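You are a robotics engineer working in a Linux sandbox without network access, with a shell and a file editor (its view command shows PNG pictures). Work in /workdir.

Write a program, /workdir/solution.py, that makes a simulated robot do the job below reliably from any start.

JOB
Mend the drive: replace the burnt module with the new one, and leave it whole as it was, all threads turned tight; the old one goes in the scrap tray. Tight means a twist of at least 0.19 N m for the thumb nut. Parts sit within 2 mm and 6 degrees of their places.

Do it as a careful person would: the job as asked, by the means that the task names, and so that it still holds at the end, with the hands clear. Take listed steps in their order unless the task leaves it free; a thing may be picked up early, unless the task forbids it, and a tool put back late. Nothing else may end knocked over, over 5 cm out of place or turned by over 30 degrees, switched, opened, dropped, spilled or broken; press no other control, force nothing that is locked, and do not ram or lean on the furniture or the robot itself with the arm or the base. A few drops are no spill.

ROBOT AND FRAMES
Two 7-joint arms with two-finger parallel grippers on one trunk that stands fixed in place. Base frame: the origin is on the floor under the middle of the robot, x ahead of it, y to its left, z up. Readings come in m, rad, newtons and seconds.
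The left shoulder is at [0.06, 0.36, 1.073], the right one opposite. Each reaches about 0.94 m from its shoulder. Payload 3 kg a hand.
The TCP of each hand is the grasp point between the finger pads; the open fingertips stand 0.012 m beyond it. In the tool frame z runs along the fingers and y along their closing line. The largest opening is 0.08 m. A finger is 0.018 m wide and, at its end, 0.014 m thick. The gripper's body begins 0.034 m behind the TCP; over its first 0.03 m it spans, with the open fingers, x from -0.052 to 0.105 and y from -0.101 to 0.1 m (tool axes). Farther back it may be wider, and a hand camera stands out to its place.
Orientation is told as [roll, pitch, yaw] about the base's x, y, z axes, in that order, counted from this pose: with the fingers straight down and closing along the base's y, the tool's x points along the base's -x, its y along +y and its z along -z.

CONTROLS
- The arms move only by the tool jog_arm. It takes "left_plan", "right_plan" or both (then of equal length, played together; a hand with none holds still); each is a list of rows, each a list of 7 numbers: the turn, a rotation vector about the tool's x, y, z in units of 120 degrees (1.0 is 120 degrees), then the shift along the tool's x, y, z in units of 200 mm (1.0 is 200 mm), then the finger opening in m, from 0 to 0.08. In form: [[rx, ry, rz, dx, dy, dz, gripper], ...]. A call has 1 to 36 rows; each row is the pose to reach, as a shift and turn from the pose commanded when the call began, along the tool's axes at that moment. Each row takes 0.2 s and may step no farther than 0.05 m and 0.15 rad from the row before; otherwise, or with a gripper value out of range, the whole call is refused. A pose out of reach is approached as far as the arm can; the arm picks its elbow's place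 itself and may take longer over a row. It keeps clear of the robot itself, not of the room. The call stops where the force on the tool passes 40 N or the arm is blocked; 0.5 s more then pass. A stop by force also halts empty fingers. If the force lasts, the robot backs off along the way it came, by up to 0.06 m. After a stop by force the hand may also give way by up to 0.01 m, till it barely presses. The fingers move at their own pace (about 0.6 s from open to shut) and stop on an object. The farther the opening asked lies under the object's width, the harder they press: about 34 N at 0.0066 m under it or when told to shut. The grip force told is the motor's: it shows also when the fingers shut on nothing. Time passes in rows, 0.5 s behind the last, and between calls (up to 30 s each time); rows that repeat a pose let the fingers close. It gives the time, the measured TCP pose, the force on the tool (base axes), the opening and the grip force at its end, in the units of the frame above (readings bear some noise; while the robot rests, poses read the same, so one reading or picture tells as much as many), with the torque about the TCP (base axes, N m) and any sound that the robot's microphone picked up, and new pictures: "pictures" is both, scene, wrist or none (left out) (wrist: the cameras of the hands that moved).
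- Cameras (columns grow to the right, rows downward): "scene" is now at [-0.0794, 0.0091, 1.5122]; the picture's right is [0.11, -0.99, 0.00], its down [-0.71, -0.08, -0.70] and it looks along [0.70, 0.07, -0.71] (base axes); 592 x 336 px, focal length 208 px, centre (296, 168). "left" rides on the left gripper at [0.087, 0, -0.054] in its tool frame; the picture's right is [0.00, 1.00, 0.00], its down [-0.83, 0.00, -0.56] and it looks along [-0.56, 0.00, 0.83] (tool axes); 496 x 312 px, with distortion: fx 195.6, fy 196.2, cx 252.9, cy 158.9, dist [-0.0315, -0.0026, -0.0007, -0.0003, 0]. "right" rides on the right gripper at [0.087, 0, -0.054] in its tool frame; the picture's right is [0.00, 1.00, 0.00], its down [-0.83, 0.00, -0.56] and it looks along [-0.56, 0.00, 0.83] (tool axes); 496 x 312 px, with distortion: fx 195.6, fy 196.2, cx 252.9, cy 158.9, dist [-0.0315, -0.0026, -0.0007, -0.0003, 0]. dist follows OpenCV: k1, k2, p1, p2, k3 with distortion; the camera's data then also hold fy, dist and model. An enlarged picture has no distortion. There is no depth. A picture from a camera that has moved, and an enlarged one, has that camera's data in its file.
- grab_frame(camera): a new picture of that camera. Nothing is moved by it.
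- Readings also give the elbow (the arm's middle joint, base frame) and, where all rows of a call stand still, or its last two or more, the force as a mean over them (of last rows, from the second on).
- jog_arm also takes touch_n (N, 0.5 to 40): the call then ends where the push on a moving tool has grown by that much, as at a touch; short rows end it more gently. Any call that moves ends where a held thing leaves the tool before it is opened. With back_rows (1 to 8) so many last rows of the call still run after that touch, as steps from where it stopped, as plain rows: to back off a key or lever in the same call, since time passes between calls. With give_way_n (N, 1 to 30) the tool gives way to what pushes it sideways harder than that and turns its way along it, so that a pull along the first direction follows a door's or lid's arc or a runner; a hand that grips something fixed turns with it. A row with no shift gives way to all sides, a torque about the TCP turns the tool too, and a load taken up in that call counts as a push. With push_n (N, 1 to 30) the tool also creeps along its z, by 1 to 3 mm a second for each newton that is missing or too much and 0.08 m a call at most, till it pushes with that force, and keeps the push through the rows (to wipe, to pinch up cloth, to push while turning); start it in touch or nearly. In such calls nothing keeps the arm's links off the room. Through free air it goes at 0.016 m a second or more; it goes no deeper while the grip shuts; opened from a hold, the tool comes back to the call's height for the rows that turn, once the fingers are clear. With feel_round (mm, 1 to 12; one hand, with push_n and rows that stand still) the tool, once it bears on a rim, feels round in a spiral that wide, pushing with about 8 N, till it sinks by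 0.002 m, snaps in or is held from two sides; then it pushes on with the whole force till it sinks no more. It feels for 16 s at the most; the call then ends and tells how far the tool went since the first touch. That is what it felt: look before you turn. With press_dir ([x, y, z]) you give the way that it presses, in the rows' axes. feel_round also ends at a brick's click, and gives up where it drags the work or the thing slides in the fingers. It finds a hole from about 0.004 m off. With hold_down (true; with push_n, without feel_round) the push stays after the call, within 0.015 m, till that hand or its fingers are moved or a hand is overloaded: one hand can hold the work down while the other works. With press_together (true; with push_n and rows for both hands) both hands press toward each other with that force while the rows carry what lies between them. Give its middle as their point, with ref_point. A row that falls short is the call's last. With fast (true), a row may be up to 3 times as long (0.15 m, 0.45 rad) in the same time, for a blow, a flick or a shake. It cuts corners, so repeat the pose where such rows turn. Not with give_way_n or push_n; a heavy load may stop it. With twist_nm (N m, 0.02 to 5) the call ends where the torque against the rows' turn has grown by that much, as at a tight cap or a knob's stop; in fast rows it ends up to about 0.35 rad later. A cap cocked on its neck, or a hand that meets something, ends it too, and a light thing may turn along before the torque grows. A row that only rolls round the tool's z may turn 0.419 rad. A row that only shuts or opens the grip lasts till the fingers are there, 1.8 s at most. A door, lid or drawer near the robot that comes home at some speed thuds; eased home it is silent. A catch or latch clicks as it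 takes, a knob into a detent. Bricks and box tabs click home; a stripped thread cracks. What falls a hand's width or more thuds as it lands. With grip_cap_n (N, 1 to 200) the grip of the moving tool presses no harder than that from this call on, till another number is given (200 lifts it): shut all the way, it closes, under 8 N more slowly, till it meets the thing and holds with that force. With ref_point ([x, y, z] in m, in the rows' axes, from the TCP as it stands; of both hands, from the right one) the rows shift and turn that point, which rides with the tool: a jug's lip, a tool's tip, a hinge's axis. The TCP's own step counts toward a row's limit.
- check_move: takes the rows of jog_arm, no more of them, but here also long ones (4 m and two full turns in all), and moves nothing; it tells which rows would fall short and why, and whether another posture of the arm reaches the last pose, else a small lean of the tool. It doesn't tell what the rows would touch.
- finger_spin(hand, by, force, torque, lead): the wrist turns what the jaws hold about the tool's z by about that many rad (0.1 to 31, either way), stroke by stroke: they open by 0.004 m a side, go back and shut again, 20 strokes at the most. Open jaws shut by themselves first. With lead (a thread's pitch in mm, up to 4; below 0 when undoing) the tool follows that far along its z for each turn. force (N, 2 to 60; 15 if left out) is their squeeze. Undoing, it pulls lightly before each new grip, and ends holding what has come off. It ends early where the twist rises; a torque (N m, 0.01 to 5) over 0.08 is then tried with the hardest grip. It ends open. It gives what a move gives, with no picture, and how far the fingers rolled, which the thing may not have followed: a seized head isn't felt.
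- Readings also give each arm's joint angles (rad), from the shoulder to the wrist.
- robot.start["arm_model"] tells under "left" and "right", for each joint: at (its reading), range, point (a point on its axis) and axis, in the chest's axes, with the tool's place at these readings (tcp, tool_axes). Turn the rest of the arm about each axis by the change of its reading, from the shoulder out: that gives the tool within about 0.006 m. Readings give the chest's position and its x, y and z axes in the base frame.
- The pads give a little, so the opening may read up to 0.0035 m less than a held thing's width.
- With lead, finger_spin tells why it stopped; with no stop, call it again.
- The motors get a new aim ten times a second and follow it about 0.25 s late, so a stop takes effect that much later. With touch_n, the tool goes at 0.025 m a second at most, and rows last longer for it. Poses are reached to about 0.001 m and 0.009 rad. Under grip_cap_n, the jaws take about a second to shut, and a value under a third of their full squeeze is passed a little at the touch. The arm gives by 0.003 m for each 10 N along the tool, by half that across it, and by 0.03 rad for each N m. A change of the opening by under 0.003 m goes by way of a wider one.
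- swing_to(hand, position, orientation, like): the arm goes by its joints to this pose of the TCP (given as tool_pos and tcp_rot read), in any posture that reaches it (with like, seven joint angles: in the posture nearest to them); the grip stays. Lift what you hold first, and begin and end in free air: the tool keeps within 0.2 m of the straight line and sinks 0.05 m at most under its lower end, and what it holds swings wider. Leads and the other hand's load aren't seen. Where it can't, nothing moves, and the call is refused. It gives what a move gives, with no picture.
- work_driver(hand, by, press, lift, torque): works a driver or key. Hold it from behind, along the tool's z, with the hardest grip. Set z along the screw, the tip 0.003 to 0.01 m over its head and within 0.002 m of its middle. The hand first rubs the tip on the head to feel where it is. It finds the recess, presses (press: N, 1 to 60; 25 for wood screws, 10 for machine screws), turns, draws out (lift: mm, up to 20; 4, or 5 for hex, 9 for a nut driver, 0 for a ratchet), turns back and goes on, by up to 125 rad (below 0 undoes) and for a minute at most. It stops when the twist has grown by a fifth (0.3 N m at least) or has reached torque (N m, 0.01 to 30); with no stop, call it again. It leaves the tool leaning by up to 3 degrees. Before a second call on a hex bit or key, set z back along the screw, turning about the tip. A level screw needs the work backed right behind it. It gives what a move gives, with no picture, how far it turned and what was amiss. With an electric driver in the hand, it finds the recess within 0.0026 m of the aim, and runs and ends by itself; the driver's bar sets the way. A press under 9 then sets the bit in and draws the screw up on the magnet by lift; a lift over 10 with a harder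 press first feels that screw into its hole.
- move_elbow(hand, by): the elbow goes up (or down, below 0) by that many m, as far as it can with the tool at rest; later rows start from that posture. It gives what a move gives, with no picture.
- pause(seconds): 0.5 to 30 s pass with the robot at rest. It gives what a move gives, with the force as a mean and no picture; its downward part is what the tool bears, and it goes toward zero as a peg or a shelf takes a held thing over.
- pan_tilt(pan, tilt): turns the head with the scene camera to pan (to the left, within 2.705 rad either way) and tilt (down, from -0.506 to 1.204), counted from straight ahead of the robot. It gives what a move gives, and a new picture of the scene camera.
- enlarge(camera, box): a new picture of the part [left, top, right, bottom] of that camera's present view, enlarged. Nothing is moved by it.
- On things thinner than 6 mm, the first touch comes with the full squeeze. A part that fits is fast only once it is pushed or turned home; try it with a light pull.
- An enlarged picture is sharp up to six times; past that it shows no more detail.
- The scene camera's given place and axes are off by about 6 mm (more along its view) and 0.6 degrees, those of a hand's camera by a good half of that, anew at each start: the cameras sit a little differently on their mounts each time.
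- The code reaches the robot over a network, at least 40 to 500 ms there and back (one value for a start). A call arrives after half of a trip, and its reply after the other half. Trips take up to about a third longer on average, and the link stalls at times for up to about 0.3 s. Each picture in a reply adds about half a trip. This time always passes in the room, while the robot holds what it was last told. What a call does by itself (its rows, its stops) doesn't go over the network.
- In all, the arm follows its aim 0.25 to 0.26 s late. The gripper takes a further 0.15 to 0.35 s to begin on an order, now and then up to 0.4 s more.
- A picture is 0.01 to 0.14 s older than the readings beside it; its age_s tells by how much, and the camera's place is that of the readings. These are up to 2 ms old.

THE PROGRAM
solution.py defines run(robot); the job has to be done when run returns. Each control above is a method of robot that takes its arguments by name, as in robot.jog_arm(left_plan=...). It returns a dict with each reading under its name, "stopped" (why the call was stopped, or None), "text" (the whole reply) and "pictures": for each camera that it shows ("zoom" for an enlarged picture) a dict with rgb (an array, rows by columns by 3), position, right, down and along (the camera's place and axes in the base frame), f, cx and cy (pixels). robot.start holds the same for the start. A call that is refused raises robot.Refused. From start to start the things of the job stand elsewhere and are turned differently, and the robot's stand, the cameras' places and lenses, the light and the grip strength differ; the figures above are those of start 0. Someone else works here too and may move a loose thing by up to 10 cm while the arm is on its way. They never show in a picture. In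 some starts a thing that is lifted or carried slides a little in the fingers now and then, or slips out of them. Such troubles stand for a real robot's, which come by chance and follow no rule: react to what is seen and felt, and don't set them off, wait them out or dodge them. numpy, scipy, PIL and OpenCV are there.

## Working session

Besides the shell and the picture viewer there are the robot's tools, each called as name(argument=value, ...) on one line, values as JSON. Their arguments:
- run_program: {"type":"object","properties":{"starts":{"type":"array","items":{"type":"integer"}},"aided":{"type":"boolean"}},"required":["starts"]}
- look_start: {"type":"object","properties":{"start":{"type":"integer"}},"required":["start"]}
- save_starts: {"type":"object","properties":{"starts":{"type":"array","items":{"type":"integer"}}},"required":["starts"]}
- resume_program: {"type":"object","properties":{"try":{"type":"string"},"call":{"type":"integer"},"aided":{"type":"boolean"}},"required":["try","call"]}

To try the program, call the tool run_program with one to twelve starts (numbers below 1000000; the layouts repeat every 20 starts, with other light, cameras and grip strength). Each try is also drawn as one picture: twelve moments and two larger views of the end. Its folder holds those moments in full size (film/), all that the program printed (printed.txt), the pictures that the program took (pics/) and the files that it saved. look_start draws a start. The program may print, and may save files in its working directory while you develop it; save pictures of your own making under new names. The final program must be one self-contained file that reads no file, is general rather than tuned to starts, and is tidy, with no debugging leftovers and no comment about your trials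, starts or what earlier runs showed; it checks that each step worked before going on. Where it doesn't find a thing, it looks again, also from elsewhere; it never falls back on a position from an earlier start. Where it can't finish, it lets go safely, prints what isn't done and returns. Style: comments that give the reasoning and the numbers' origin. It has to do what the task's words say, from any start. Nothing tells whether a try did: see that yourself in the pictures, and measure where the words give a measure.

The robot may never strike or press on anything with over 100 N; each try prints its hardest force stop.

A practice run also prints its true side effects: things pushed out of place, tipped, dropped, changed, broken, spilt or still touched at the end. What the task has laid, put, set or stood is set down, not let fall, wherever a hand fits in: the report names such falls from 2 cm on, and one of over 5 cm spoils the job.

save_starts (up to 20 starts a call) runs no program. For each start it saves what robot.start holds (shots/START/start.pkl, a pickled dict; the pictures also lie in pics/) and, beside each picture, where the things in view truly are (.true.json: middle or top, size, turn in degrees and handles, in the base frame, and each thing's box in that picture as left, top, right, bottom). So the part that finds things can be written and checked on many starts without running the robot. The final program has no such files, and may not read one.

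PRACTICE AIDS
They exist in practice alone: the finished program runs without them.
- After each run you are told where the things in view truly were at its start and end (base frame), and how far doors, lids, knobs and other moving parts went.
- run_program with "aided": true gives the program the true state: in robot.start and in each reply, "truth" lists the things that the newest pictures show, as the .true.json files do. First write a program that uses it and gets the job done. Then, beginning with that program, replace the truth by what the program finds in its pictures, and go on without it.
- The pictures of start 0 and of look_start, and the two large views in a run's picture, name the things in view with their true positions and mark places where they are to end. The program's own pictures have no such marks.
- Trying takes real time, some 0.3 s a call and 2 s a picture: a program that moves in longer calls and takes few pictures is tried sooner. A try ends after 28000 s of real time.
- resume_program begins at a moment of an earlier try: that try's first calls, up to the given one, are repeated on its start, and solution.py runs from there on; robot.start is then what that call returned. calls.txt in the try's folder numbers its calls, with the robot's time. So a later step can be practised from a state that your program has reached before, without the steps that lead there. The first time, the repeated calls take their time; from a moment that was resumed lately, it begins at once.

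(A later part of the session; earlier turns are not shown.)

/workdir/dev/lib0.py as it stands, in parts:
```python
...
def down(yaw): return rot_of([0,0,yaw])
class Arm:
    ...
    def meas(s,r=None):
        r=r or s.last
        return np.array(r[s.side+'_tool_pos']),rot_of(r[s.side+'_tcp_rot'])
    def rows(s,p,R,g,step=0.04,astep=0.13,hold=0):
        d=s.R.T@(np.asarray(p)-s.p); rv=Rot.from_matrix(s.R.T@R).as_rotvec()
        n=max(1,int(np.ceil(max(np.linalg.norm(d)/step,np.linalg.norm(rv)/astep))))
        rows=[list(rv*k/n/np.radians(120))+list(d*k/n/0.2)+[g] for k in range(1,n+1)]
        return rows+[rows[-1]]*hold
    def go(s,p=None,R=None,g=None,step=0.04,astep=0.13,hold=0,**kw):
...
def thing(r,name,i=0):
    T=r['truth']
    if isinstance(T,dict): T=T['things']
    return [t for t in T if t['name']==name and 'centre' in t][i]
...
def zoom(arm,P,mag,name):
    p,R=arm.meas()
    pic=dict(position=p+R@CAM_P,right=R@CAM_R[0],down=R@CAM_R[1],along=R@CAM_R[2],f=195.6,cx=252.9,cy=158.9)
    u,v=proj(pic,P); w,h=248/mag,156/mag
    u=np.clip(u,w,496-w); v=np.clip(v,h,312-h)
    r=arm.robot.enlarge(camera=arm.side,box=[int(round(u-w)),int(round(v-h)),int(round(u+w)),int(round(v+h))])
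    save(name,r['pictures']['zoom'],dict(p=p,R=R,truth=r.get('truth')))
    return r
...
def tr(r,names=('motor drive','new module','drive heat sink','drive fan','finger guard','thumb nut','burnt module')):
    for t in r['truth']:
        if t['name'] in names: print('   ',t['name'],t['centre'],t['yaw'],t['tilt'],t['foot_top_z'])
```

View /workdir/v/a.png

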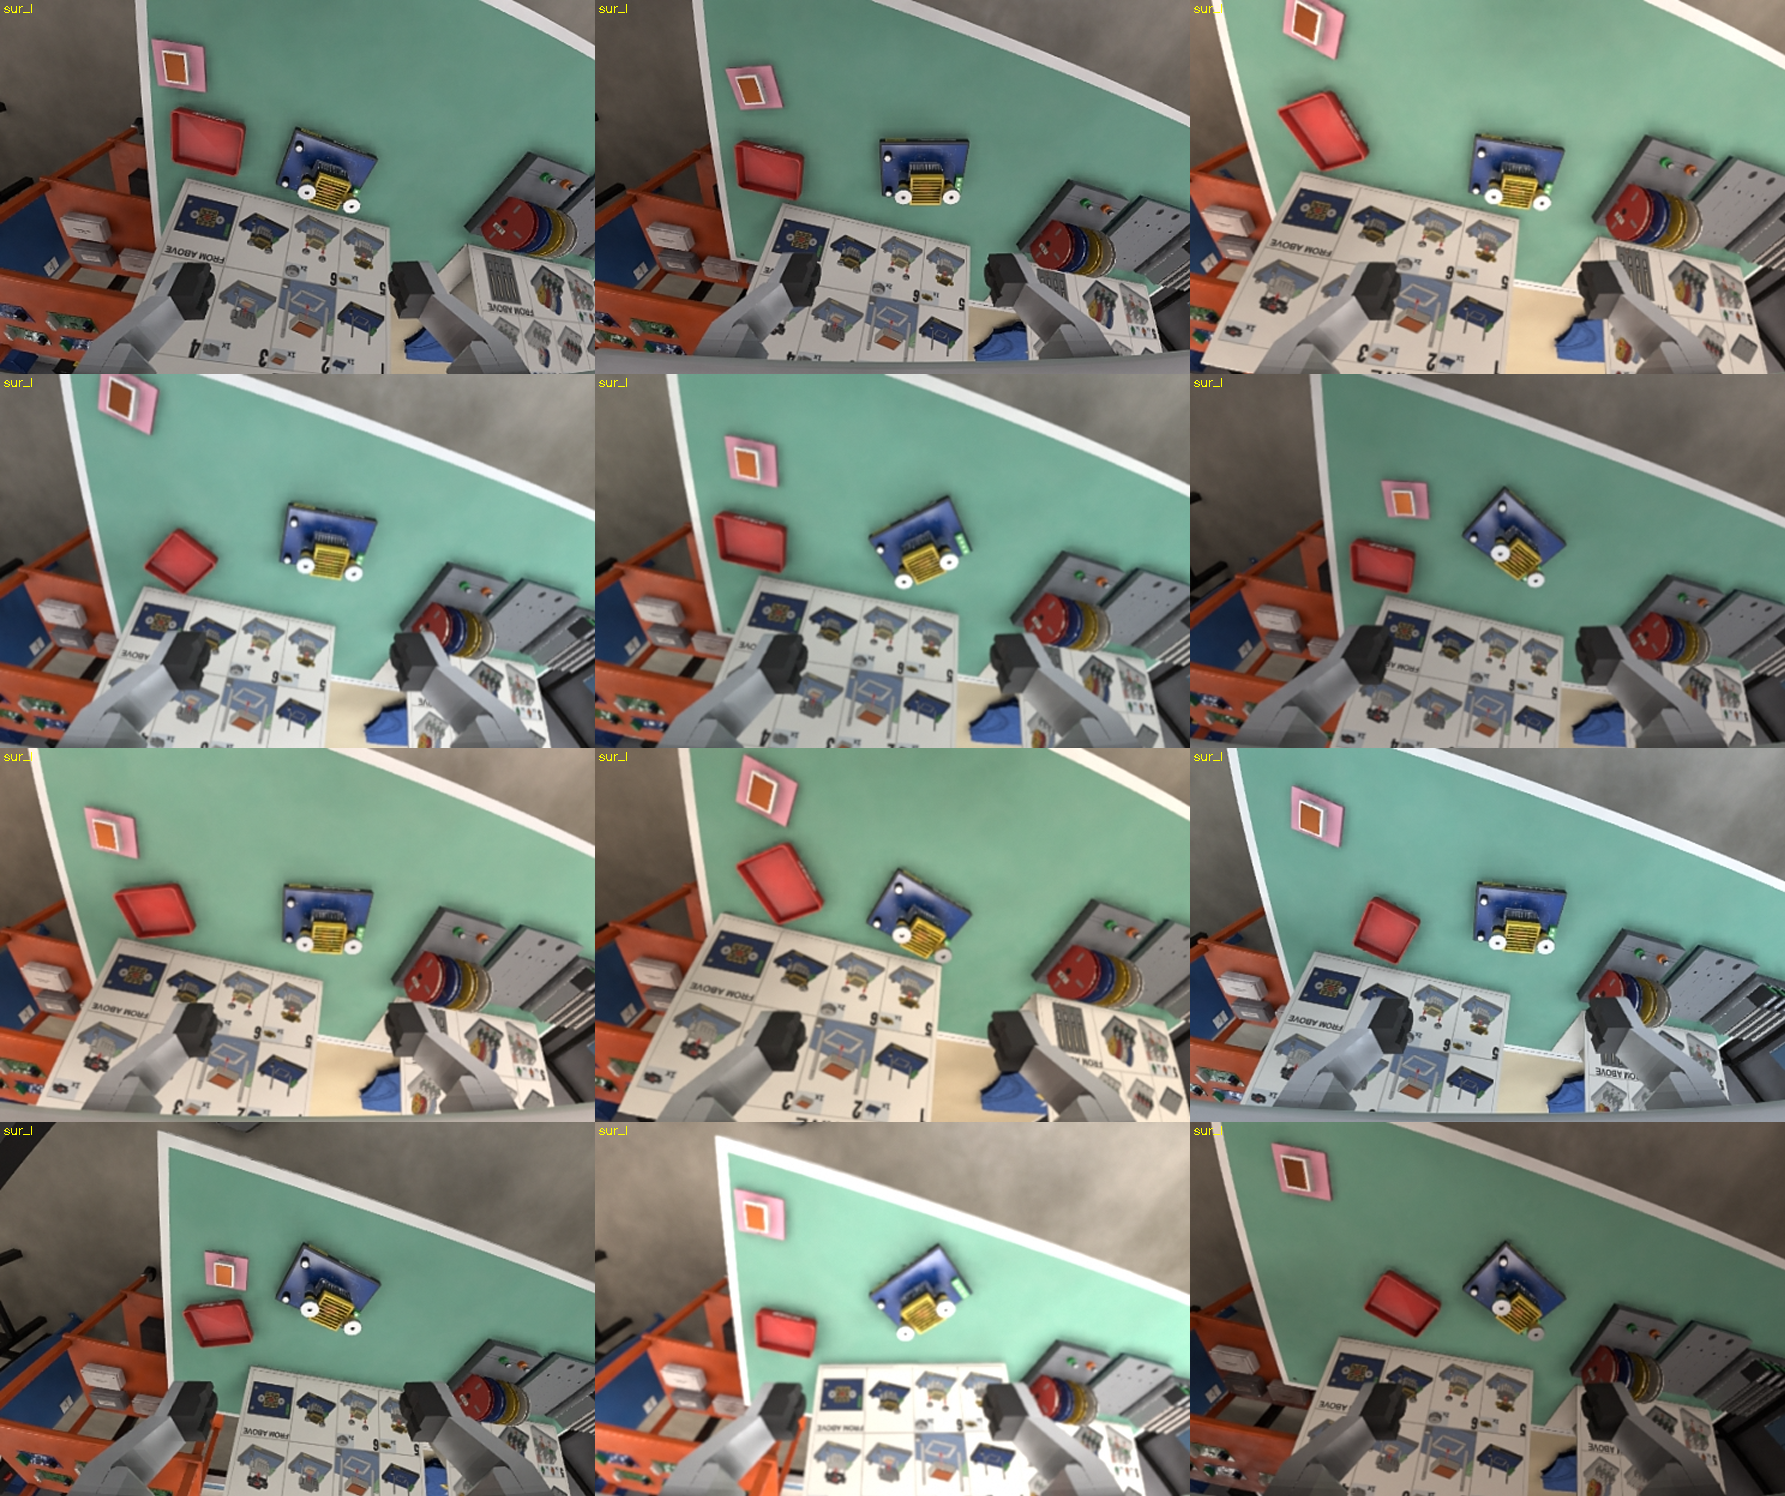

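View /workdir/v/b.png

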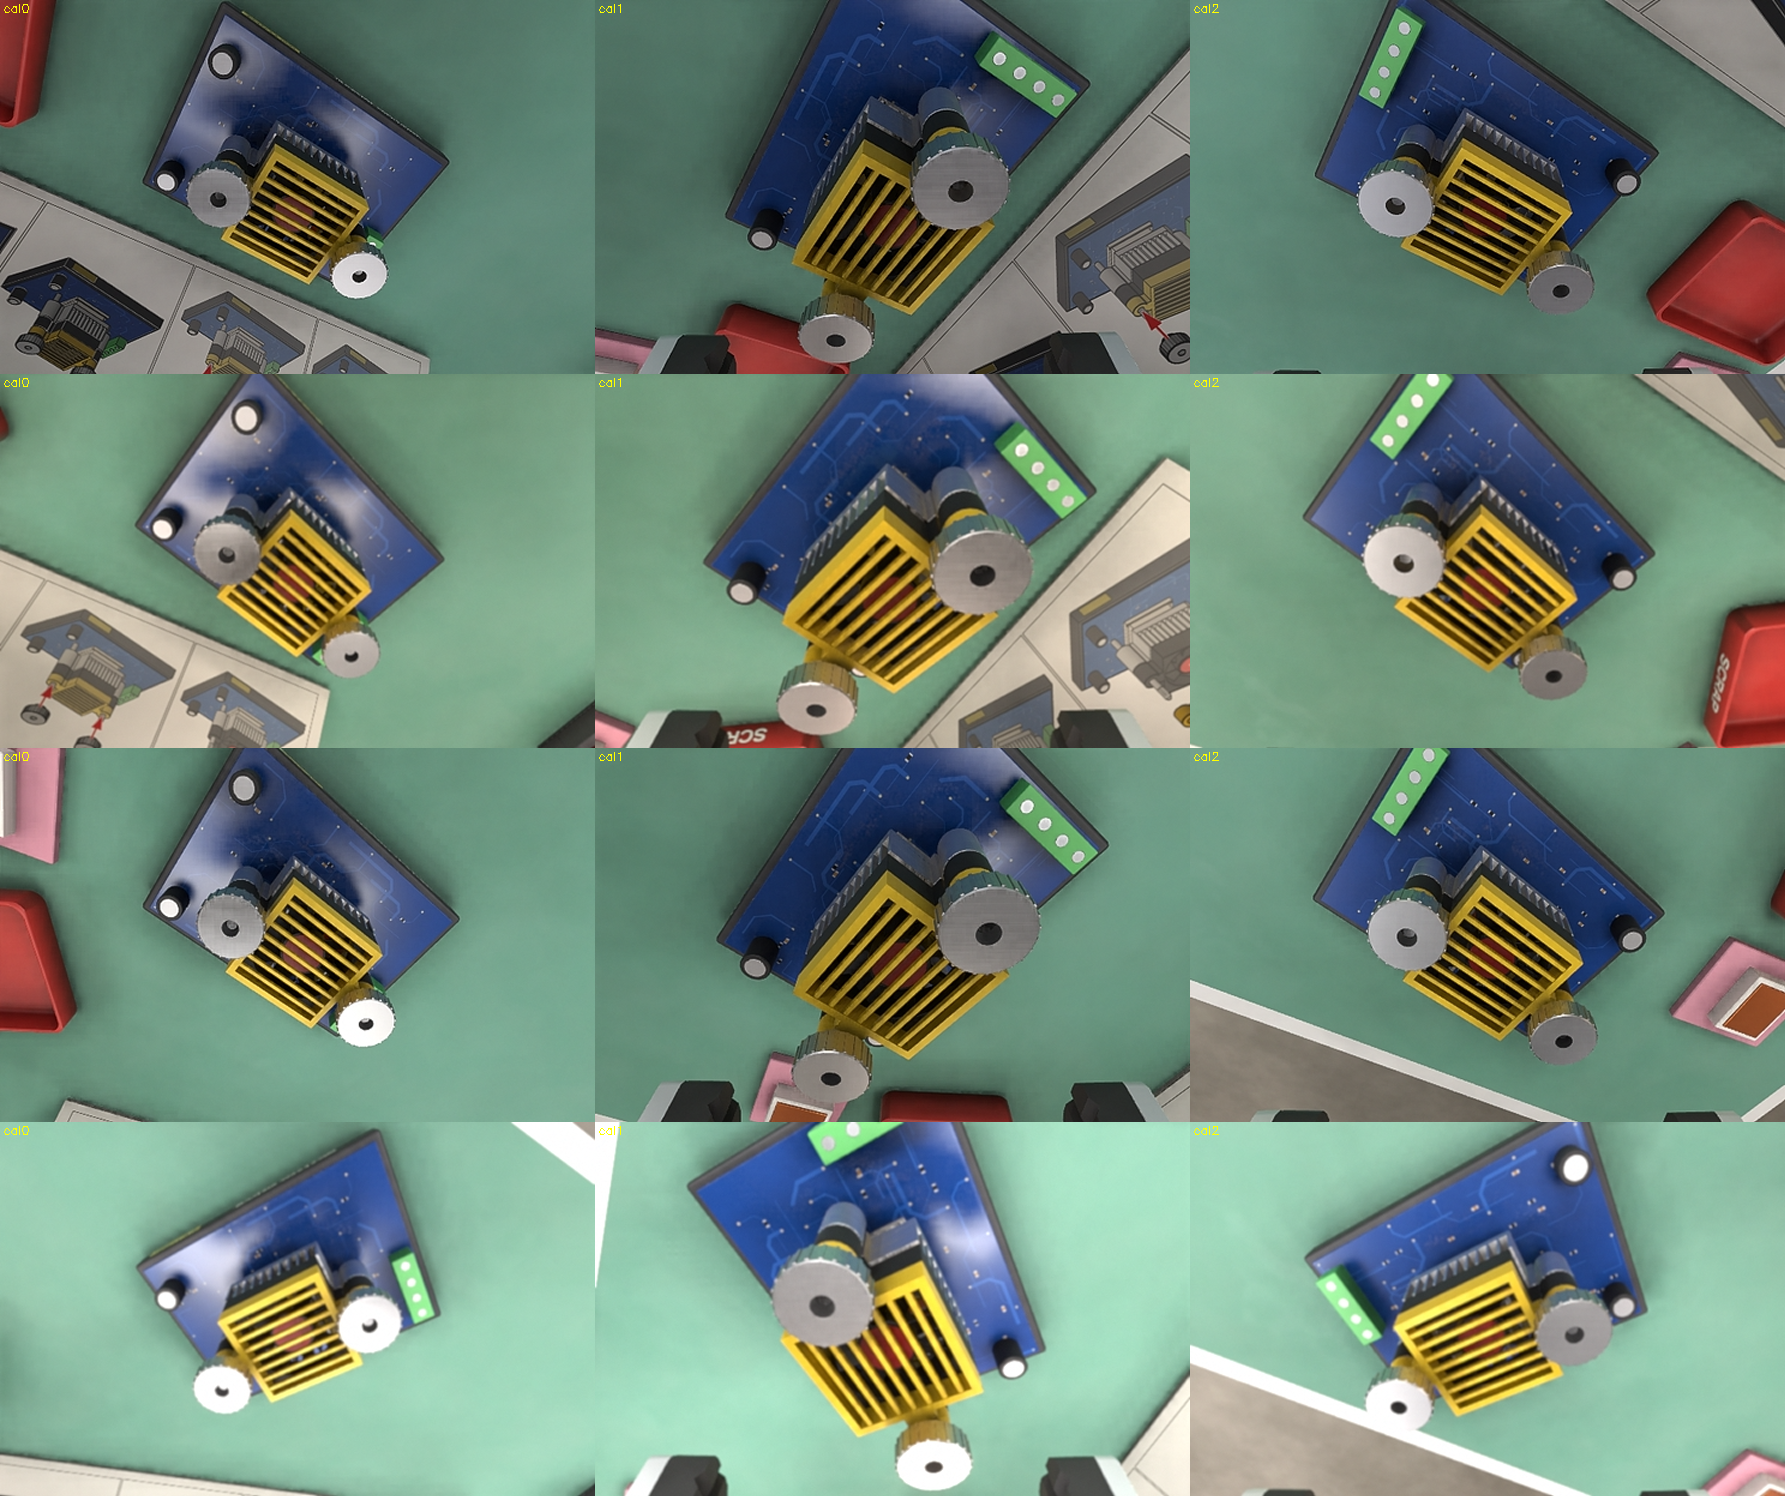

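```bash
cd /workdir; cat >> dev/lib0.py <<'E'
import builtins
_log=open('log.txt','w')
def print(*a): builtins.print(*a,file=_log,flush=True)
def raw(arm,rows,**kw):
    rr=[[float(x) for x in (*(np.array(q[:3])/np.radians(120)),*(np.array(q[3:6])/0.2),q[6])] for q in rows]
    r=arm.robot.jog_arm(**{arm.side+'_plan':rr},**kw); arm.last=r; q=rows[-1]; arm.g=q[6]
    if r['stopped']: arm.p,arm.R=arm.meas()
    else:
        arm.p=arm.p+arm.R@np.array(q[3:6]); arm.R=arm.R@Rot.from_rotvec(q[:3]).as_matrix()
    return r
def roll_rows(a0,a1,z0,z1,g,step=0.41):
    n=int(np.ceil(abs(a1-a0)/step))
    return [[0,0,a0+(a1-a0)*k/n,0,0,z0+(z1-z0)*k/n,g] for k in range(1,n+1)]
def show2(arm,tag=''):
    r=arm.last;k=arm.side
    print(tag,'t',r['time_s'],'err',np.round((np.array(r[k+'_tool_pos'])-arm.p)*1e3,1),'z',r[k+'_tool_pos'][2],'rot',r[k+'_tcp_rot'],'F',r.get(k+'_mean force',r[k+'_ft_force']),'T',r[k+'_torque'],'gap',r[k+'_finger_gap'],r[k+'_gripper_force'],'q',r[k+'_joint angles'],r['stopped'],[l for l in r['text'].split('\n') if 'sound' in l or 'hear' in l])
def yaw_of(R): return np.arctan2(-R[1,0],-R[0,0])
E
cat > dev/e5.py <<'E'
def pic(arm,P,mag,name):
    r=zoom(arm,P,mag,name); return r
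def run(robot):
    L=Arm(robot,'left'); Rr=Arm(robot,'right')
    D=thing(robot.start,'motor drive'); c=np.array(D['centre']); yaw=np.radians(D['yaw'])
    nuts=[np.array(thing(robot.start,'thumb nut',i)['centre']) for i in range(2)]
    Rr.go([0.35,-0.40,1.15])
    nrm=np.array([-1,1,0])*np.sqrt(.5); tan=np.array([1,1,0])*np.sqrt(.5)
    spots=[c+nrm*0.15+tan*t for t in (-0.16,-0.11,-0.04,0.04,0.12)]
    for i,n in enumerate(nuts):
        L.go([n[0],n[1],0.88],down(-1.2),g=0.04); show2(L,'above')
        if i==0:
            for k in range(3):
                r=robot.pause(seconds=0.5); L.last=r; show2(L,'pause')
                p=robot.grab_frame(camera='left')['pictures']['left']; pp,RR=L.meas(); print(RR.T@(p['position']-pp),RR.T@p['right'],RR.T@p['along'])
        q7=L.last['left_joint angles'][6]
        S=5.0; a=q7-(-0.785-S/2)   # roll about tool z (down) lowers j7
        raw(L,roll_rows(0,a,0,0,0.036)); show2(L,'wound')
        L.go([n[0],n[1],0.837],step=0.02,hold=1); show2(L,'down')
        for k in range(13):
            dz=-S/6.283*0.001
            raw(L,[[0,0,0,0,0,0,0.019 if k==0 else 0.022]]+roll_rows(0,-S,0,dz,0.019 if k==0 else 0.022)); show2(L,f'turn{k}')
            if k>=6:
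                raw(L,[[0,0,0,0,0,-0.0015,0.022]]*3); show2(L,'pull')
                f=L.last['left_mean force'][2]
                if abs(f)<1.2: break
                raw(L,[[0,0,0,0,0,0.0015,0.022],[0,0,0,0,0,0.0015,0.034]]+roll_rows(0,S,0.0015,0.0015,0.034))
            else:
                raw(L,[[0,0,0,0,0,0,0.034]]+roll_rows(0,S,0,0,0.034))
            show2(L,'back')
            if k%2==1: tr(pic(L,L.p,3,f'n{i}_{k}'),('thumb nut','motor drive'))
        L.go(L.p+[0,0,0.02],g=0.019,step=0.01); show2(L,'lift')
        tr(pic(L,L.p,3,f'n{i}_held'),('thumb nut','motor drive'))
        s=spots[i]
        L.go([s[0],s[1],L.p[2]],L.R@Rot.from_rotvec([0,0,2.0]).as_matrix()); L.go([s[0],s[1],0.765]); 
        L.go([s[0],s[1],0.745],step=0.005,touch_n=3); show2(L,'touch')
        L.go(g=0.05); L.go(L.p+[0,0,0.05]); 
        tr(pic(L,[s[0],s[1],0.75],3,f'n{i}_table'),('thumb nut',))
        L.go([s[0],s[1],0.88])
    for j,(name,zt,zb) in enumerate([('finger guard',0.823,0.813),('drive fan',0.813,0.798),('drive heat sink',0.798,0.774),('burnt module',0.774,0.76)]):
        for v,y in enumerate([yaw+np.pi/2,yaw]):
            L.go([c[0],c[1],0.88],down(y),g=0.07,hold=1); r=pic(L,[c[0],c[1],zt],2.2,f'p{j}_on{v}')
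        tr(r)
        t=thing(r,name); pc=np.array(t['centre']); y=np.radians(t['yaw'])
        z=zb+0.0135 if j<3 else 0.777
        L.go([pc[0],pc[1],z],down(y),step=0.02,hold=1); show2(L,'at '+name)
        L.go(g=0.0); show2(L,'grip')
        pic(L,L.p,1.6,f'p{j}_grip')
        L.go([pc[0],pc[1],z+0.836-zb+0.006],step=0.01,hold=2); show2(L,'lift')
        tr(pic(L,L.p,1.6,f'p{j}_held'),(name,'motor drive'))
        if j<3: s=spots[2+j]; zs=0.74
        else: s=np.array(thing(robot.start,'scrap tray')['centre']); zs=0.744
        L.go([s[0],s[1],L.p[2]],down(-np.pi/4)); L.go([s[0],s[1],z-zb+zs+0.008]); 
        L.go(L.p-[0,0,0.015],step=0.005,touch_n=3); show2(L,'touch')
        L.go(g=0.07 if j<3 else 0.05); L.go(L.p+[0,0,0.07]); 
        tr(pic(L,[s[0],s[1],0.75],2,f'p{j}_table'),(name,))
        L.go([s[0],s[1],0.88])
    for v,y in enumerate([yaw+np.pi/2,yaw]):
        L.go([c[0],c[1],0.88],down(y),g=0.07,hold=1); r=pic(L,[c[0],c[1],0.78],2,f'p4_on{v}')
    tr(r)
E
cat dev/lib0.py dev/e5.py > solution.py
```

```text
(no output)
```

run_program(starts=[0,3,17,19], aided=true)

```text
start 0: the program ran to its end; ended at 268 s after 143 calls; force stops 0; side effects: none; picture: runs/007_start0/film.png
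truly, at the start (base frame, m): motor drive middle [0.812, 0.095, 0.787], turned -140.0 degrees; new module middle [0.564, -0.011, 0.755], turned -38.0 degrees; drive heat sink middle [0.812, 0.094, 0.786], turned -140.0 degrees; drive fan middle [0.812, 0.094, 0.805], turned -140.0 degrees; finger guard middle [0.812, 0.095, 0.818], turned -140.0 degrees; thumb nut middle [0.84, 0.118, 0.83], turned -140.0 degrees; thumb nut middle [0.785, 0.071, 0.83], turned -140.0 degrees; scrap tray top [0.672, -0.05, 0.744], turned -135.0 degrees; spares plate middle [0.564, -0.011, 0.744], turned -128.0 degrees; scrap tray middle [0.672, -0.05, 0.752], turned -135.0 degrees
truly, at the end (base frame, m): motor drive middle [0.808, 0.099, 0.787], turned -131.0 degrees; new module middle [0.564, -0.011, 0.755], turned -38.0 degrees; drive heat sink middle [0.79, 0.286, 0.752], turned -44.0 degrees; drive fan middle [0.734, 0.229, 0.747], turned -45.0 degrees; finger guard middle [0.677, 0.174, 0.745], turned -44.0 degrees; thumb nut middle [0.585, 0.083, 0.747], turned -12.0 degrees; thumb nut middle [0.628, 0.124, 0.747], turned -156.0 degrees; burnt module middle [0.808, 0.099, 0.767], turned -131.0 degrees; scrap tray top [0.667, -0.056, 0.744], turned -136.0 degrees; motor drive leaflet middle [0.923, -0.061, 0.873], turned -136.0 degrees; scrap tray middle [0.667, -0.056, 0.752], turned -136.0 degrees; spares plate middle [0.564, -0.011, 0.744], turned -128.0 degrees; reel stand middle [1.074, 0.413, 0.751], turned -135.0 degrees

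start 3: the program ran to its end; ended at 242 s after 139 calls; force stops 1, the hardest at 40 N; side effects: none; picture: runs/007_start3/film.png
truly, at the start (base frame, m): motor drive middle [0.768, 0.138, 0.787], turned -129.0 degrees; new module middle [0.445, 0.008, 0.755], turned -60.0 degrees; drive heat sink middle [0.768, 0.138, 0.786], turned -129.0 degrees; drive fan middle [0.768, 0.138, 0.805], turned -129.0 degrees; finger guard middle [0.768, 0.138, 0.818], turned -129.0 degrees; thumb nut middle [0.791, 0.166, 0.83], turned -129.0 degrees; thumb nut middle [0.746, 0.11, 0.83], turned -129.0 degrees; scrap tray top [0.558, -0.093, 0.744], turned 166.0 degrees; scrap tray middle [0.558, -0.093, 0.752], turned 166.0 degrees; spares plate middle [0.445, 0.008, 0.744], turned -150.0 degrees; motor drive leaflet middle [0.798, -0.119, 0.873], turned -135.0 degrees
truly, at the end (base frame, m): motor drive middle [0.766, 0.139, 0.787], turned -129.0 degrees; new module middle [0.445, 0.008, 0.755], turned -60.0 degrees; drive heat sink middle [0.748, 0.33, 0.752], turned -45.0 degrees; drive fan middle [0.689, 0.272, 0.747], turned -45.0 degrees; finger guard middle [0.634, 0.215, 0.745], turned -45.0 degrees; thumb nut middle [0.545, 0.127, 0.747], turned -133.0 degrees; thumb nut middle [0.583, 0.166, 0.747], turned -138.0 degrees; burnt module middle [0.766, 0.139, 0.767], turned -129.0 degrees; scrap tray top [0.557, -0.093, 0.744], turned 167.0 degrees; mini reel middle [0.919, 0.285, 0.793], turned -135.0 degrees; motor drive leaflet middle [0.798, -0.119, 0.873], turned -135.0 degrees; mini reel middle [0.943, 0.309, 0.793], turned -135.0 degrees; placer nozzle middle [0.868, 0.371, 0.769], turned -135.0 degrees; mini reel middle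 [0.967, 0.333, 0.793], turned -135.0 degrees; reel stand middle [0.933, 0.343, 0.751], turned -135.0 degrees; mini reel middle [0.991, 0.357, 0.793], turned -135.0 degrees

start 17: the program ran to its end; ended at 262 s after 139 calls; force stops 3, the hardest at 40 N; side effects: wj drive sink on the floor; wj drive fan on the floor; wj guard on the floor; wj drive nut1 on the floor; picture: runs/007_start17/film.png
truly, at the start (base frame, m): motor drive middle [0.681, 0.119, 0.787], turned -80.0 degrees; new module middle [0.448, -0.036, 0.755], turned -42.0 degrees; drive heat sink middle [0.681, 0.119, 0.786], turned -80.0 degrees; drive fan middle [0.681, 0.119, 0.805], turned -80.0 degrees; finger guard middle [0.681, 0.119, 0.818], turned -80.0 degrees; thumb nut middle [0.675, 0.154, 0.83], turned -80.0 degrees; thumb nut middle [0.687, 0.083, 0.83], turned -80.0 degrees; scrap tray top [0.636, -0.156, 0.744], turned -135.0 degrees; scrap tray middle [0.636, -0.156, 0.752], turned -135.0 degrees; spares plate middle [0.448, -0.036, 0.744], turned -132.0 degrees
truly, at the end (base frame, m): motor drive middle [0.68, 0.118, 0.787], turned -80.0 degrees; new module middle [0.448, -0.036, 0.755], turned -42.0 degrees; drive heat sink middle [0.648, 0.328, 0.012], turned -39.0 degrees; drive fan middle [0.637, 0.163, 0.007], turned -52.0 degrees; finger guard middle [0.294, 0.462, 0.005], turned -44.0 degrees; thumb nut middle [0.141, 0.155, 0.053], turned 70.0 degrees; thumb nut middle [0.671, -1.302, 0.007], turned 157.0 degrees; burnt module middle [0.68, 0.118, 0.767], turned -80.0 degrees; scrap tray top [0.636, -0.156, 0.744], turned -135.0 degrees; motor drive leaflet middle [0.925, -0.021, 0.873], turned -118.0 degrees; scrap tray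 middle [0.636, -0.156, 0.752], turned -135.0 degrees; spares plate middle [0.448, -0.036, 0.744], turned -132.0 degrees; mini reel middle [1.025, 0.249, 0.793], turned -135.0 degrees; placer nozzle middle [0.974, 0.336, 0.769], turned -135.0 degrees; mini reel middle [1.049, 0.273, 0.793], turned -135.0 degrees; reel stand middle [1.039, 0.307, 0.751], turned -135.0 degrees

start 19: the program crashed; ended at 226 s after 120 calls; force stops 3, the hardest at 46 N; side effects: wj drive on the floor; wj module burnt on the floor; wj drive sink on the floor; wj drive fan on the floor; wj guard on the floor; wj drive nut1 on the floor; picture: runs/007_start19/film.png
truly, at the start (base frame, m): motor drive middle [0.774, 0.066, 0.787], turned -161.0 degrees; new module middle [0.467, -0.109, 0.755], turned -41.0 degrees; drive heat sink middle [0.774, 0.065, 0.786], turned -161.0 degrees; drive fan middle [0.774, 0.065, 0.805], turned -161.0 degrees; finger guard middle [0.774, 0.066, 0.818], turned -161.0 degrees; thumb nut middle [0.808, 0.077, 0.83], turned -161.0 degrees; thumb nut middle [0.74, 0.054, 0.83], turned -161.0 degrees; scrap tray top [0.701, -0.124, 0.744], turned 22.0 degrees; spares plate middle [0.467, -0.109, 0.744], turned -131.0 degrees; scrap tray middle [0.701, -0.124, 0.752], turned 22.0 degrees
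truly, at the end (base frame, m): motor drive middle [0.396, 0.129, 0.063], turned 38.0 degrees; new module middle [0.467, -0.109, 0.755], turned -41.0 degrees; drive heat sink middle [0.395, 0.125, 0.059], turned 26.0 degrees; drive fan middle [0.377, 0.114, 0.056], turned 34.0 degrees; finger guard middle [0.367, 0.107, 0.052], turned 35.0 degrees; thumb nut middle [0.538, 0.051, 0.747], turned -164.0 degrees; thumb nut middle [0.367, 0.107, 0.014], turned -62.0 degrees; burnt module middle [0.409, -0.138, 0.007], turned 119.0 degrees; scrap tray top [0.701, -0.124, 0.744], turned 22.0 degrees; scrap tray middle [0.701, -0.124, 0.752], turned 22.0 degrees; mini reel middle [0.989, 0.143, 0.793], turned -135.0 degrees; placer nozzle middle [0.938, 0.23, 0.769], turned -135.0 degrees; mini reel middle [1.013, 0.167, 0.793], turned -135.0 degrees; reel stand middle [1.003, 0.202, 0.751], turned -135.0 degrees; motor drive leaflet middle [0.909, -0.205, 0.873], turned -132.0 degrees; mini reel middle [1.037, 0.192, 0.793], turned -135.0 degrees
Traceback (most recent call last):
  File "solution.py", line 123, in run
    t=thing(r,name); pc=np.array(t['centre']); y=np.radians(t['yaw'])
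  File "solution.py", line 42, in thing
    return [t for t in T if t['name']==name and 'centre' in t][i]
           ~~~~~~~~~~~~~~~~~~~~~~~~~~~~~~~~~~~~~~~~~~~~~~~~~~~^^^
IndexError: list index out of range
```

```bash
cd /workdir; cut -c1-250 runs/007_start3/log.txt | head -60
```

```text
above t 4.9 err [0.8 3.7 0. ] z 0.88 rot [-0.005, 0.0, -1.202] F [0.6, 0.5, 0.8] T [0.0, 0.0, 0.0] gap 0.0399 0.0 q [0.145, 0.888, 0.162, 1.22, -0.143, 1.049, -0.881] None []
pause t 6.0 err [0.7 3.3 0.2] z 0.8802 rot [-0.002, -0.002, -1.199] F [0.11, 0.06, 0.0] T [0.0, -0.03, 0.03] gap 0.0399 0.1 q [0.145, 0.883, 0.162, 1.227, -0.143, 1.042, -0.878] None []
[ 0.08666864 -0.00050975 -0.05337253] [6.37116775e-04 1.00005993e+00 1.98612044e-04] [-5.61892496e-01  1.19216774e-04  8.27226855e-01]
pause t 7.2 err [0.7 3.3 0.1] z 0.8801 rot [-0.002, -0.002, -1.199] F [0.06, 0.07, 0.09] T [0.01, 0.0, 0.01] gap 0.0399 0.0 q [0.145, 0.883, 0.162, 1.227, -0.143, 1.042, -0.878] None []
[ 0.08666864 -0.00050975 -0.05337253] [6.37316775e-04 1.00006013e+00 2.98611644e-04] [-5.61856167e-01  2.60491886e-05  8.27226968e-01]
pause t 8.3 err [0.7 3.3 0.1] z 0.8801 rot [-0.002, -0.002, -1.199] F [-0.37, -0.39, -0.04] T [0.0, 0.0, 0.02] gap 0.0399 0.0 q [0.145, 0.883, 0.162, 1.227, -0.143, 1.042, -0.878] None []
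[ 0.08666844 -0.00050995 -0.05347253] [6.37316775e-04 1.00006013e+00 2.98611644e-04] [-5.61892496e-01  1.19216774e-04  8.27226855e-01]
wound t 10.2 err [-0.1  0.7  0.7] z 0.8807 rot [-0.004, 0.0, 2.672] F [0.1, -0.4, -0.1] T [-0.02, -0.02, 0.0] gap 0.0358 0.1 q [-0.099, 0.96, 0.552, 1.213, -0.508, 1.101, -3.126] None []
down t 11.5 err [-0.3  0.3 -0.3] z 0.8367 rot [-0.004, 0.0, 2.68] F [-0.4, -0.3, 0.7] T [-0.02, 0.01, 0.02] gap 0.0358 0.1 q [-0.086, 1.025, 0.527, 1.208, -0.525, 1.04, -3.108] None []
turn0 t 15.1 err [-0.4  0.5 -0.3] z 0.8375 rot [0.0, 0.0, 1.396] F [-0.3, 0.2, 0.6] T [0.0, 0.0, -0.02] gap 0.0236 21.8 q [0.457, 0.967, -0.295, 1.222, 0.288, 0.993, 1.522] None []
back t 18.8 err [-0.1  1.6 -0.3] z 0.8375 rot [0.0, 0.004, 2.667] F [-0.6, 0.3, 0.2] T [-0.04, 0.04, 0.0] gap 0.0336 0.1 q [-0.103, 1.028, 0.552, 1.211, -0.546, 1.042, -3.117] None []
turn1 t 22.6 err [-0.4  0.4  0.5] z 0.8391 rot [0.0, 0.0, 1.398] F [-0.4, -0.3, -0.4] T [0.04, -0.03, 0.05] gap 0.0252 18.1 q [0.447, 0.962, -0.278, 1.222, 0.272, 0.993, 1.532] None []
back t 26.6 err [ 0.1  0.  -0.2] z 0.8384 rot [0.002, -0.004, 2.675] F [-0.2, -0.7, 0.1] T [0.01, 0.03, 0.02] gap 0.0342 0.1 q [-0.091, 1.031, 0.539, 1.197, -0.531, 1.054, -3.115] None []
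    motor drive [0.768, 0.138, 0.787] -128.0 0 [0.74, 0.833]
    thumb nut [0.791, 0.166, 0.832] 73.0 0 [0.824, 0.839]
    thumb nut [0.746, 0.11, 0.83] -128.0 0 [0.823, 0.838]
turn2 t 30.6 err [-0.4 -0.1  0.2] z 0.8396 rot [-0.002, 0.0, 1.398] F [-0.1, 1.1, 0.3] T [0.02, -0.04, 0.03] gap 0.025 14.7 q [0.452, 0.96, -0.284, 1.225, 0.279, 0.991, 1.527] None []
back t 34.4 err [-0.4  0.3 -0.4] z 0.839 rot [0.0, 0.004, 2.667] F [0.2, 0.8, -0.7] T [0.02, -0.02, 0.0] gap 0.0341 0.1 q [-0.105, 1.03, 0.559, 1.208, -0.55, 1.049, -3.114] None []
turn3 t 37.9 err [-0.3  0.3  0.7] z 0.8409 rot [-0.004, 0.0, 1.401] F [-0.4, -0.5, 1.8] T [0.02, 0.03, 0.04] gap 0.0241 9.0 q [0.445, 0.955, -0.272, 1.229, 0.267, 0.988, 1.538] None []
back t 41.5 err [0.2 0.1 0.2] z 0.8404 rot [0.003, 0.002, 2.67] F [1.2, -0.1, 0.1] T [0.01, 0.01, 0.03] gap 0.0342 0.1 q [-0.096, 1.026, 0.546, 1.203, -0.534, 1.051, -3.117] None []
    motor drive [0.768, 0.138, 0.787] -128.0 0 [0.74, 0.833]
    thumb nut [0.791, 0.166, 0.833] -78.0 0 [0.826, 0.841]
    thumb nut [0.746, 0.11, 0.83] -128.0 0 [0.823, 0.838]
turn4 t 45.1 err [-0.4 -0.2  1. ] z 0.842 rot [-0.004, -0.002, 1.394] F [-1.1, 1.8, 3.1] T [0.05, -0.04, 0.04] gap 0.0251 15.2 q [0.452, 0.955, -0.283, 1.227, 0.274, 0.991, 1.527] None []
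back t 48.9 err [-0.6 -0.7  0.2] z 0.8412 rot [-0.002, 0.002, 2.667] F [-0.5, -0.3, -0.1] T [0.03, -0.02, 0.0] gap 0.0341 0.0 q [-0.103, 1.026, 0.559, 1.21, -0.552, 1.051, -3.112] None []
turn5 t 52.7 err [-0.4  0.1  0.1] z 0.8419 rot [0.0, 0.0, 1.4] F [-0.3, -1.7, -0.4] T [0.0, -0.01, 0.02] gap 0.0249 14.2 q [0.464, 0.962, -0.305, 1.22, 0.297, 1.002, 1.524] None []
back t 56.4 err [-0.2 -0.1  0.3] z 0.8421 rot [-0.004, 0.003, 2.67] F [-0.6, 0.5, -0.7] T [-0.04, 0.01, -0.02] gap 0.0341 0.1 q [-0.094, 1.019, 0.543, 1.21, -0.538, 1.047, -3.114] None []
    motor drive [0.768, 0.138, 0.787] -128.0 0 [0.74, 0.833]
    thumb nut [0.791, 0.166, 0.835] 135.0 0 [0.828, 0.843]
    thumb nut [0.746, 0.11, 0.83] -128.0 0 [0.823, 0.838]
turn6 t 60.0 err [-0.6 -0.2  0.4] z 0.843 rot [-0.001, 0.0, 1.4] F [1.7, -1.8, 0.1] T [-0.02, -0.01, -0.03] gap 0.0241 6.0 q [0.452, 0.955, -0.283, 1.225, 0.274, 0.997, 1.532] None []
pull t 61.2 err [-0.6 -0.2 -1.1] z 0.843 rot [-0.002, -0.002, 1.393] F [1.16, -0.92, -4.06] T [-0.01, 0.04, 0.01] gap 0.0241 6.4 q [0.45, 0.955, -0.281, 1.225, 0.272, 0.998, 1.527] None []
back t 65.1 err [-0.7 -0.2  0.1] z 0.8427 rot [-0.002, 0.004, 2.667] F [-0.8, -0.2, -0.1] T [0.03, 0.01, -0.01] gap 0.0341 0.1 q [-0.105, 1.023, 0.559, 1.211, -0.552, 1.052, -3.112] None []
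turn7 t 68.9 err [-0.2  0.  -0.2] z 0.8432 rot [-0.001, 0.0, 1.398] F [-1.6, 1.2, 1.1] T [-0.01, 0.04, 0.0] gap 0.0253 17.8 q [0.442, 0.953, -0.269, 1.223, 0.262, 0.997, 1.536] None []
pull t 70.0 err [-0.2  0.   0. ] z 0.8449 rot [-0.004, 0.0, 1.393] F [0.21, 0.09, -0.27] T [0.03, 0.0, 0.03] gap 0.0253 17.9 q [0.442, 0.949, -0.269, 1.225, 0.26, 0.997, 1.532] None []
lift t 71.2 err [-0.1 -0.2 -0.4] z 0.8645 rot [-0.002, 0.0, 1.393] F [-0.3, -0.5, -0.8] T [0.01, -0.01, 0.01] gap 0.0251 36.1 q [0.443, 0.918, -0.274, 1.229, 0.253, 1.025, 1.536] None []
    motor drive [0.768, 0.138, 0.787] -128.0 0 [0.74, 0.833]
    thumb nut [0.791, 0.166, 0.858] -17.0 0 [0.85, 0.865]
    thumb nut [0.746, 0.11, 0.83] -128.0 0 [0.823, 0.838]
STOPPED stopped in row 5 (left hand): the force on the tool changed by as much as was asked; the commanded pose now lies on the row's line, as far along as the tool got
touch t 77.8 err [0. 0. 0.] z 0.7543 rot [0.0, -0.002, -0.609] F [1.4, -0.6, 0.1] T [0.0, 0.04, -0.02] gap 0.0251 35.7 q [0.387, 0.578, 0.042, 2.21, -0.065, 0.354, -0.126] stopped in row 5 (left hand): the force on the tool changed by as much as was 
    thumb nut [0.549, 0.131, 0.747] -132.0 0 [0.74, 0.755]
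    thumb nut [0.746, 0.11, 0.83] -128.0 0 [0.823, 0.838]
above t 82.7 err [0.3 0.7 1.5] z 0.8815 rot [-0.003, 0.004, -1.197] F [-0.1, -0.3, -0.4] T [-0.02, 0.01, -0.04] gap 0.0399 0.0 q [0.241, 0.784, 0.141, 1.4, -0.122, 0.972, -0.785] None []
wound t 84.7 err [-0.2  0.4  0. ] z 0.88 rot [-0.002, -0.007, 2.58] F [0.5, 0.4, 0.1] T [-0.03, 0.04, 0.01] gap 0.0358 0.1 q [-0.066, 0.876, 0.574, 1.379, -0.51, 1.04, -3.098] None []
down t 86.0 err [-1.   0.5  0.8] z 0.8378 rot [-0.002, -0.007, 2.589] F [0.3, 0.7, 0.0] T [0.0, -0.04, -0.04] gap 0.0358 0.1 q [-0.051, 0.937, 0.546, 1.381, -0.534, 0.979, -3.079] None []
turn0 t 89.6 err [-0.1  0.7  1. ] z 0.8388 rot [-0.002, -0.002, 1.311] F [3.3, -0.2, 3.3] T [0.05, 0.02, 0.03] gap 0.0236 22.8 q [0.604, 0.876, -0.337, 1.4, 0.325, 0.918, 1.492] None []
back t 93.8 err [-1.1  0.  -0.1] z 0.8377 rot [-0.003, 0.0, 2.575] F [-0.5, 0.1, 0.5] T [-0.01, -0.01, -0.03] gap 0.0335 0.1 q [-0.065, 0.941, 0.565, 1.386, -0.555, 0.974, -3.081] None []
turn1 t 97.6 err [-0.5 -0.1  0.2] z 0.8388 rot [0.002, 0.002, 1.304] F [-0.7, -0.2, 0.2] T [-0.01, -0.01, -0.02] gap 0.0253 17.5 q [0.588, 0.874, -0.318, 1.395, 0.305, 0.923, 1.496] None []
back t 101.4 err [-1.2 -0.1  0.1] z 0.8387 rot [-0.004, -0.004, 2.578] F [0.5, -0.6, 0.5] T [0.02, 0.02, 0.02] gap 0.0341 0.0 q [-0.056, 0.935, 0.553, 1.386, -0.541, 0.976, -3.084] None []
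    motor drive [0.768, 0.138, 0.787] -129.0 0 [0.74, 0.833]
    thumb nut [0.549, 0.131, 0.747] -132.0 0 [0.74, 0.755]
    thumb nut [0.746, 0.11, 0.832] 67.0 0 [0.824, 0.839]
turn2 t 105.0 err [-0.8  1.   0.3] z 0.8397 rot [0.0, -0.002, 1.309] F [2.8, 1.5, 0.2] T [0.05, -0.03, -0.03] gap 0.0252 17.3 q [0.6, 0.873, -0.333, 1.401, 0.318, 0.92, 1.494] None []
back t 108.8 err [-0.6  0.9 -0.7] z 0.8387 rot [0.004, -0.003, 2.574] F [0.0, 0.4, -1.8] T [0.01, 0.01, 0.02] gap 0.0344 0.0 q [-0.072, 0.944, 0.572, 1.381, -0.552, 0.983, -3.087] None []
turn3 t 112.7 err [-0.8  0.4  0.1] z 0.8403 rot [0.003, 0.002, 1.311] F [0.2, 0.3, 0.2] T [-0.03, 0.06, 0.05] gap 0.0238 9.8 q [0.588, 0.871, -0.316, 1.398, 0.305, 0.925, 1.503] None []
back t 116.6 err [-1.2  0.1  0.3] z 0.8405 rot [-0.002, -0.004, 2.582] F [1.3, -0.7, 0.2] T [-0.04, 0.01, 0.05] gap 0.0337 0.1 q [-0.058, 0.935, 0.557, 1.382, -0.541, 0.981, -3.081] None []
    motor drive [0.768, 0.138, 0.787] -129.0 0 [0.74, 0.833]
    thumb nut [0.549, 0.131, 0.747] -132.0 0 [0.74, 0.755]
    thumb nut [0.745, 0.11, 0.833] -83.0 0 [0.826, 0.841]
```

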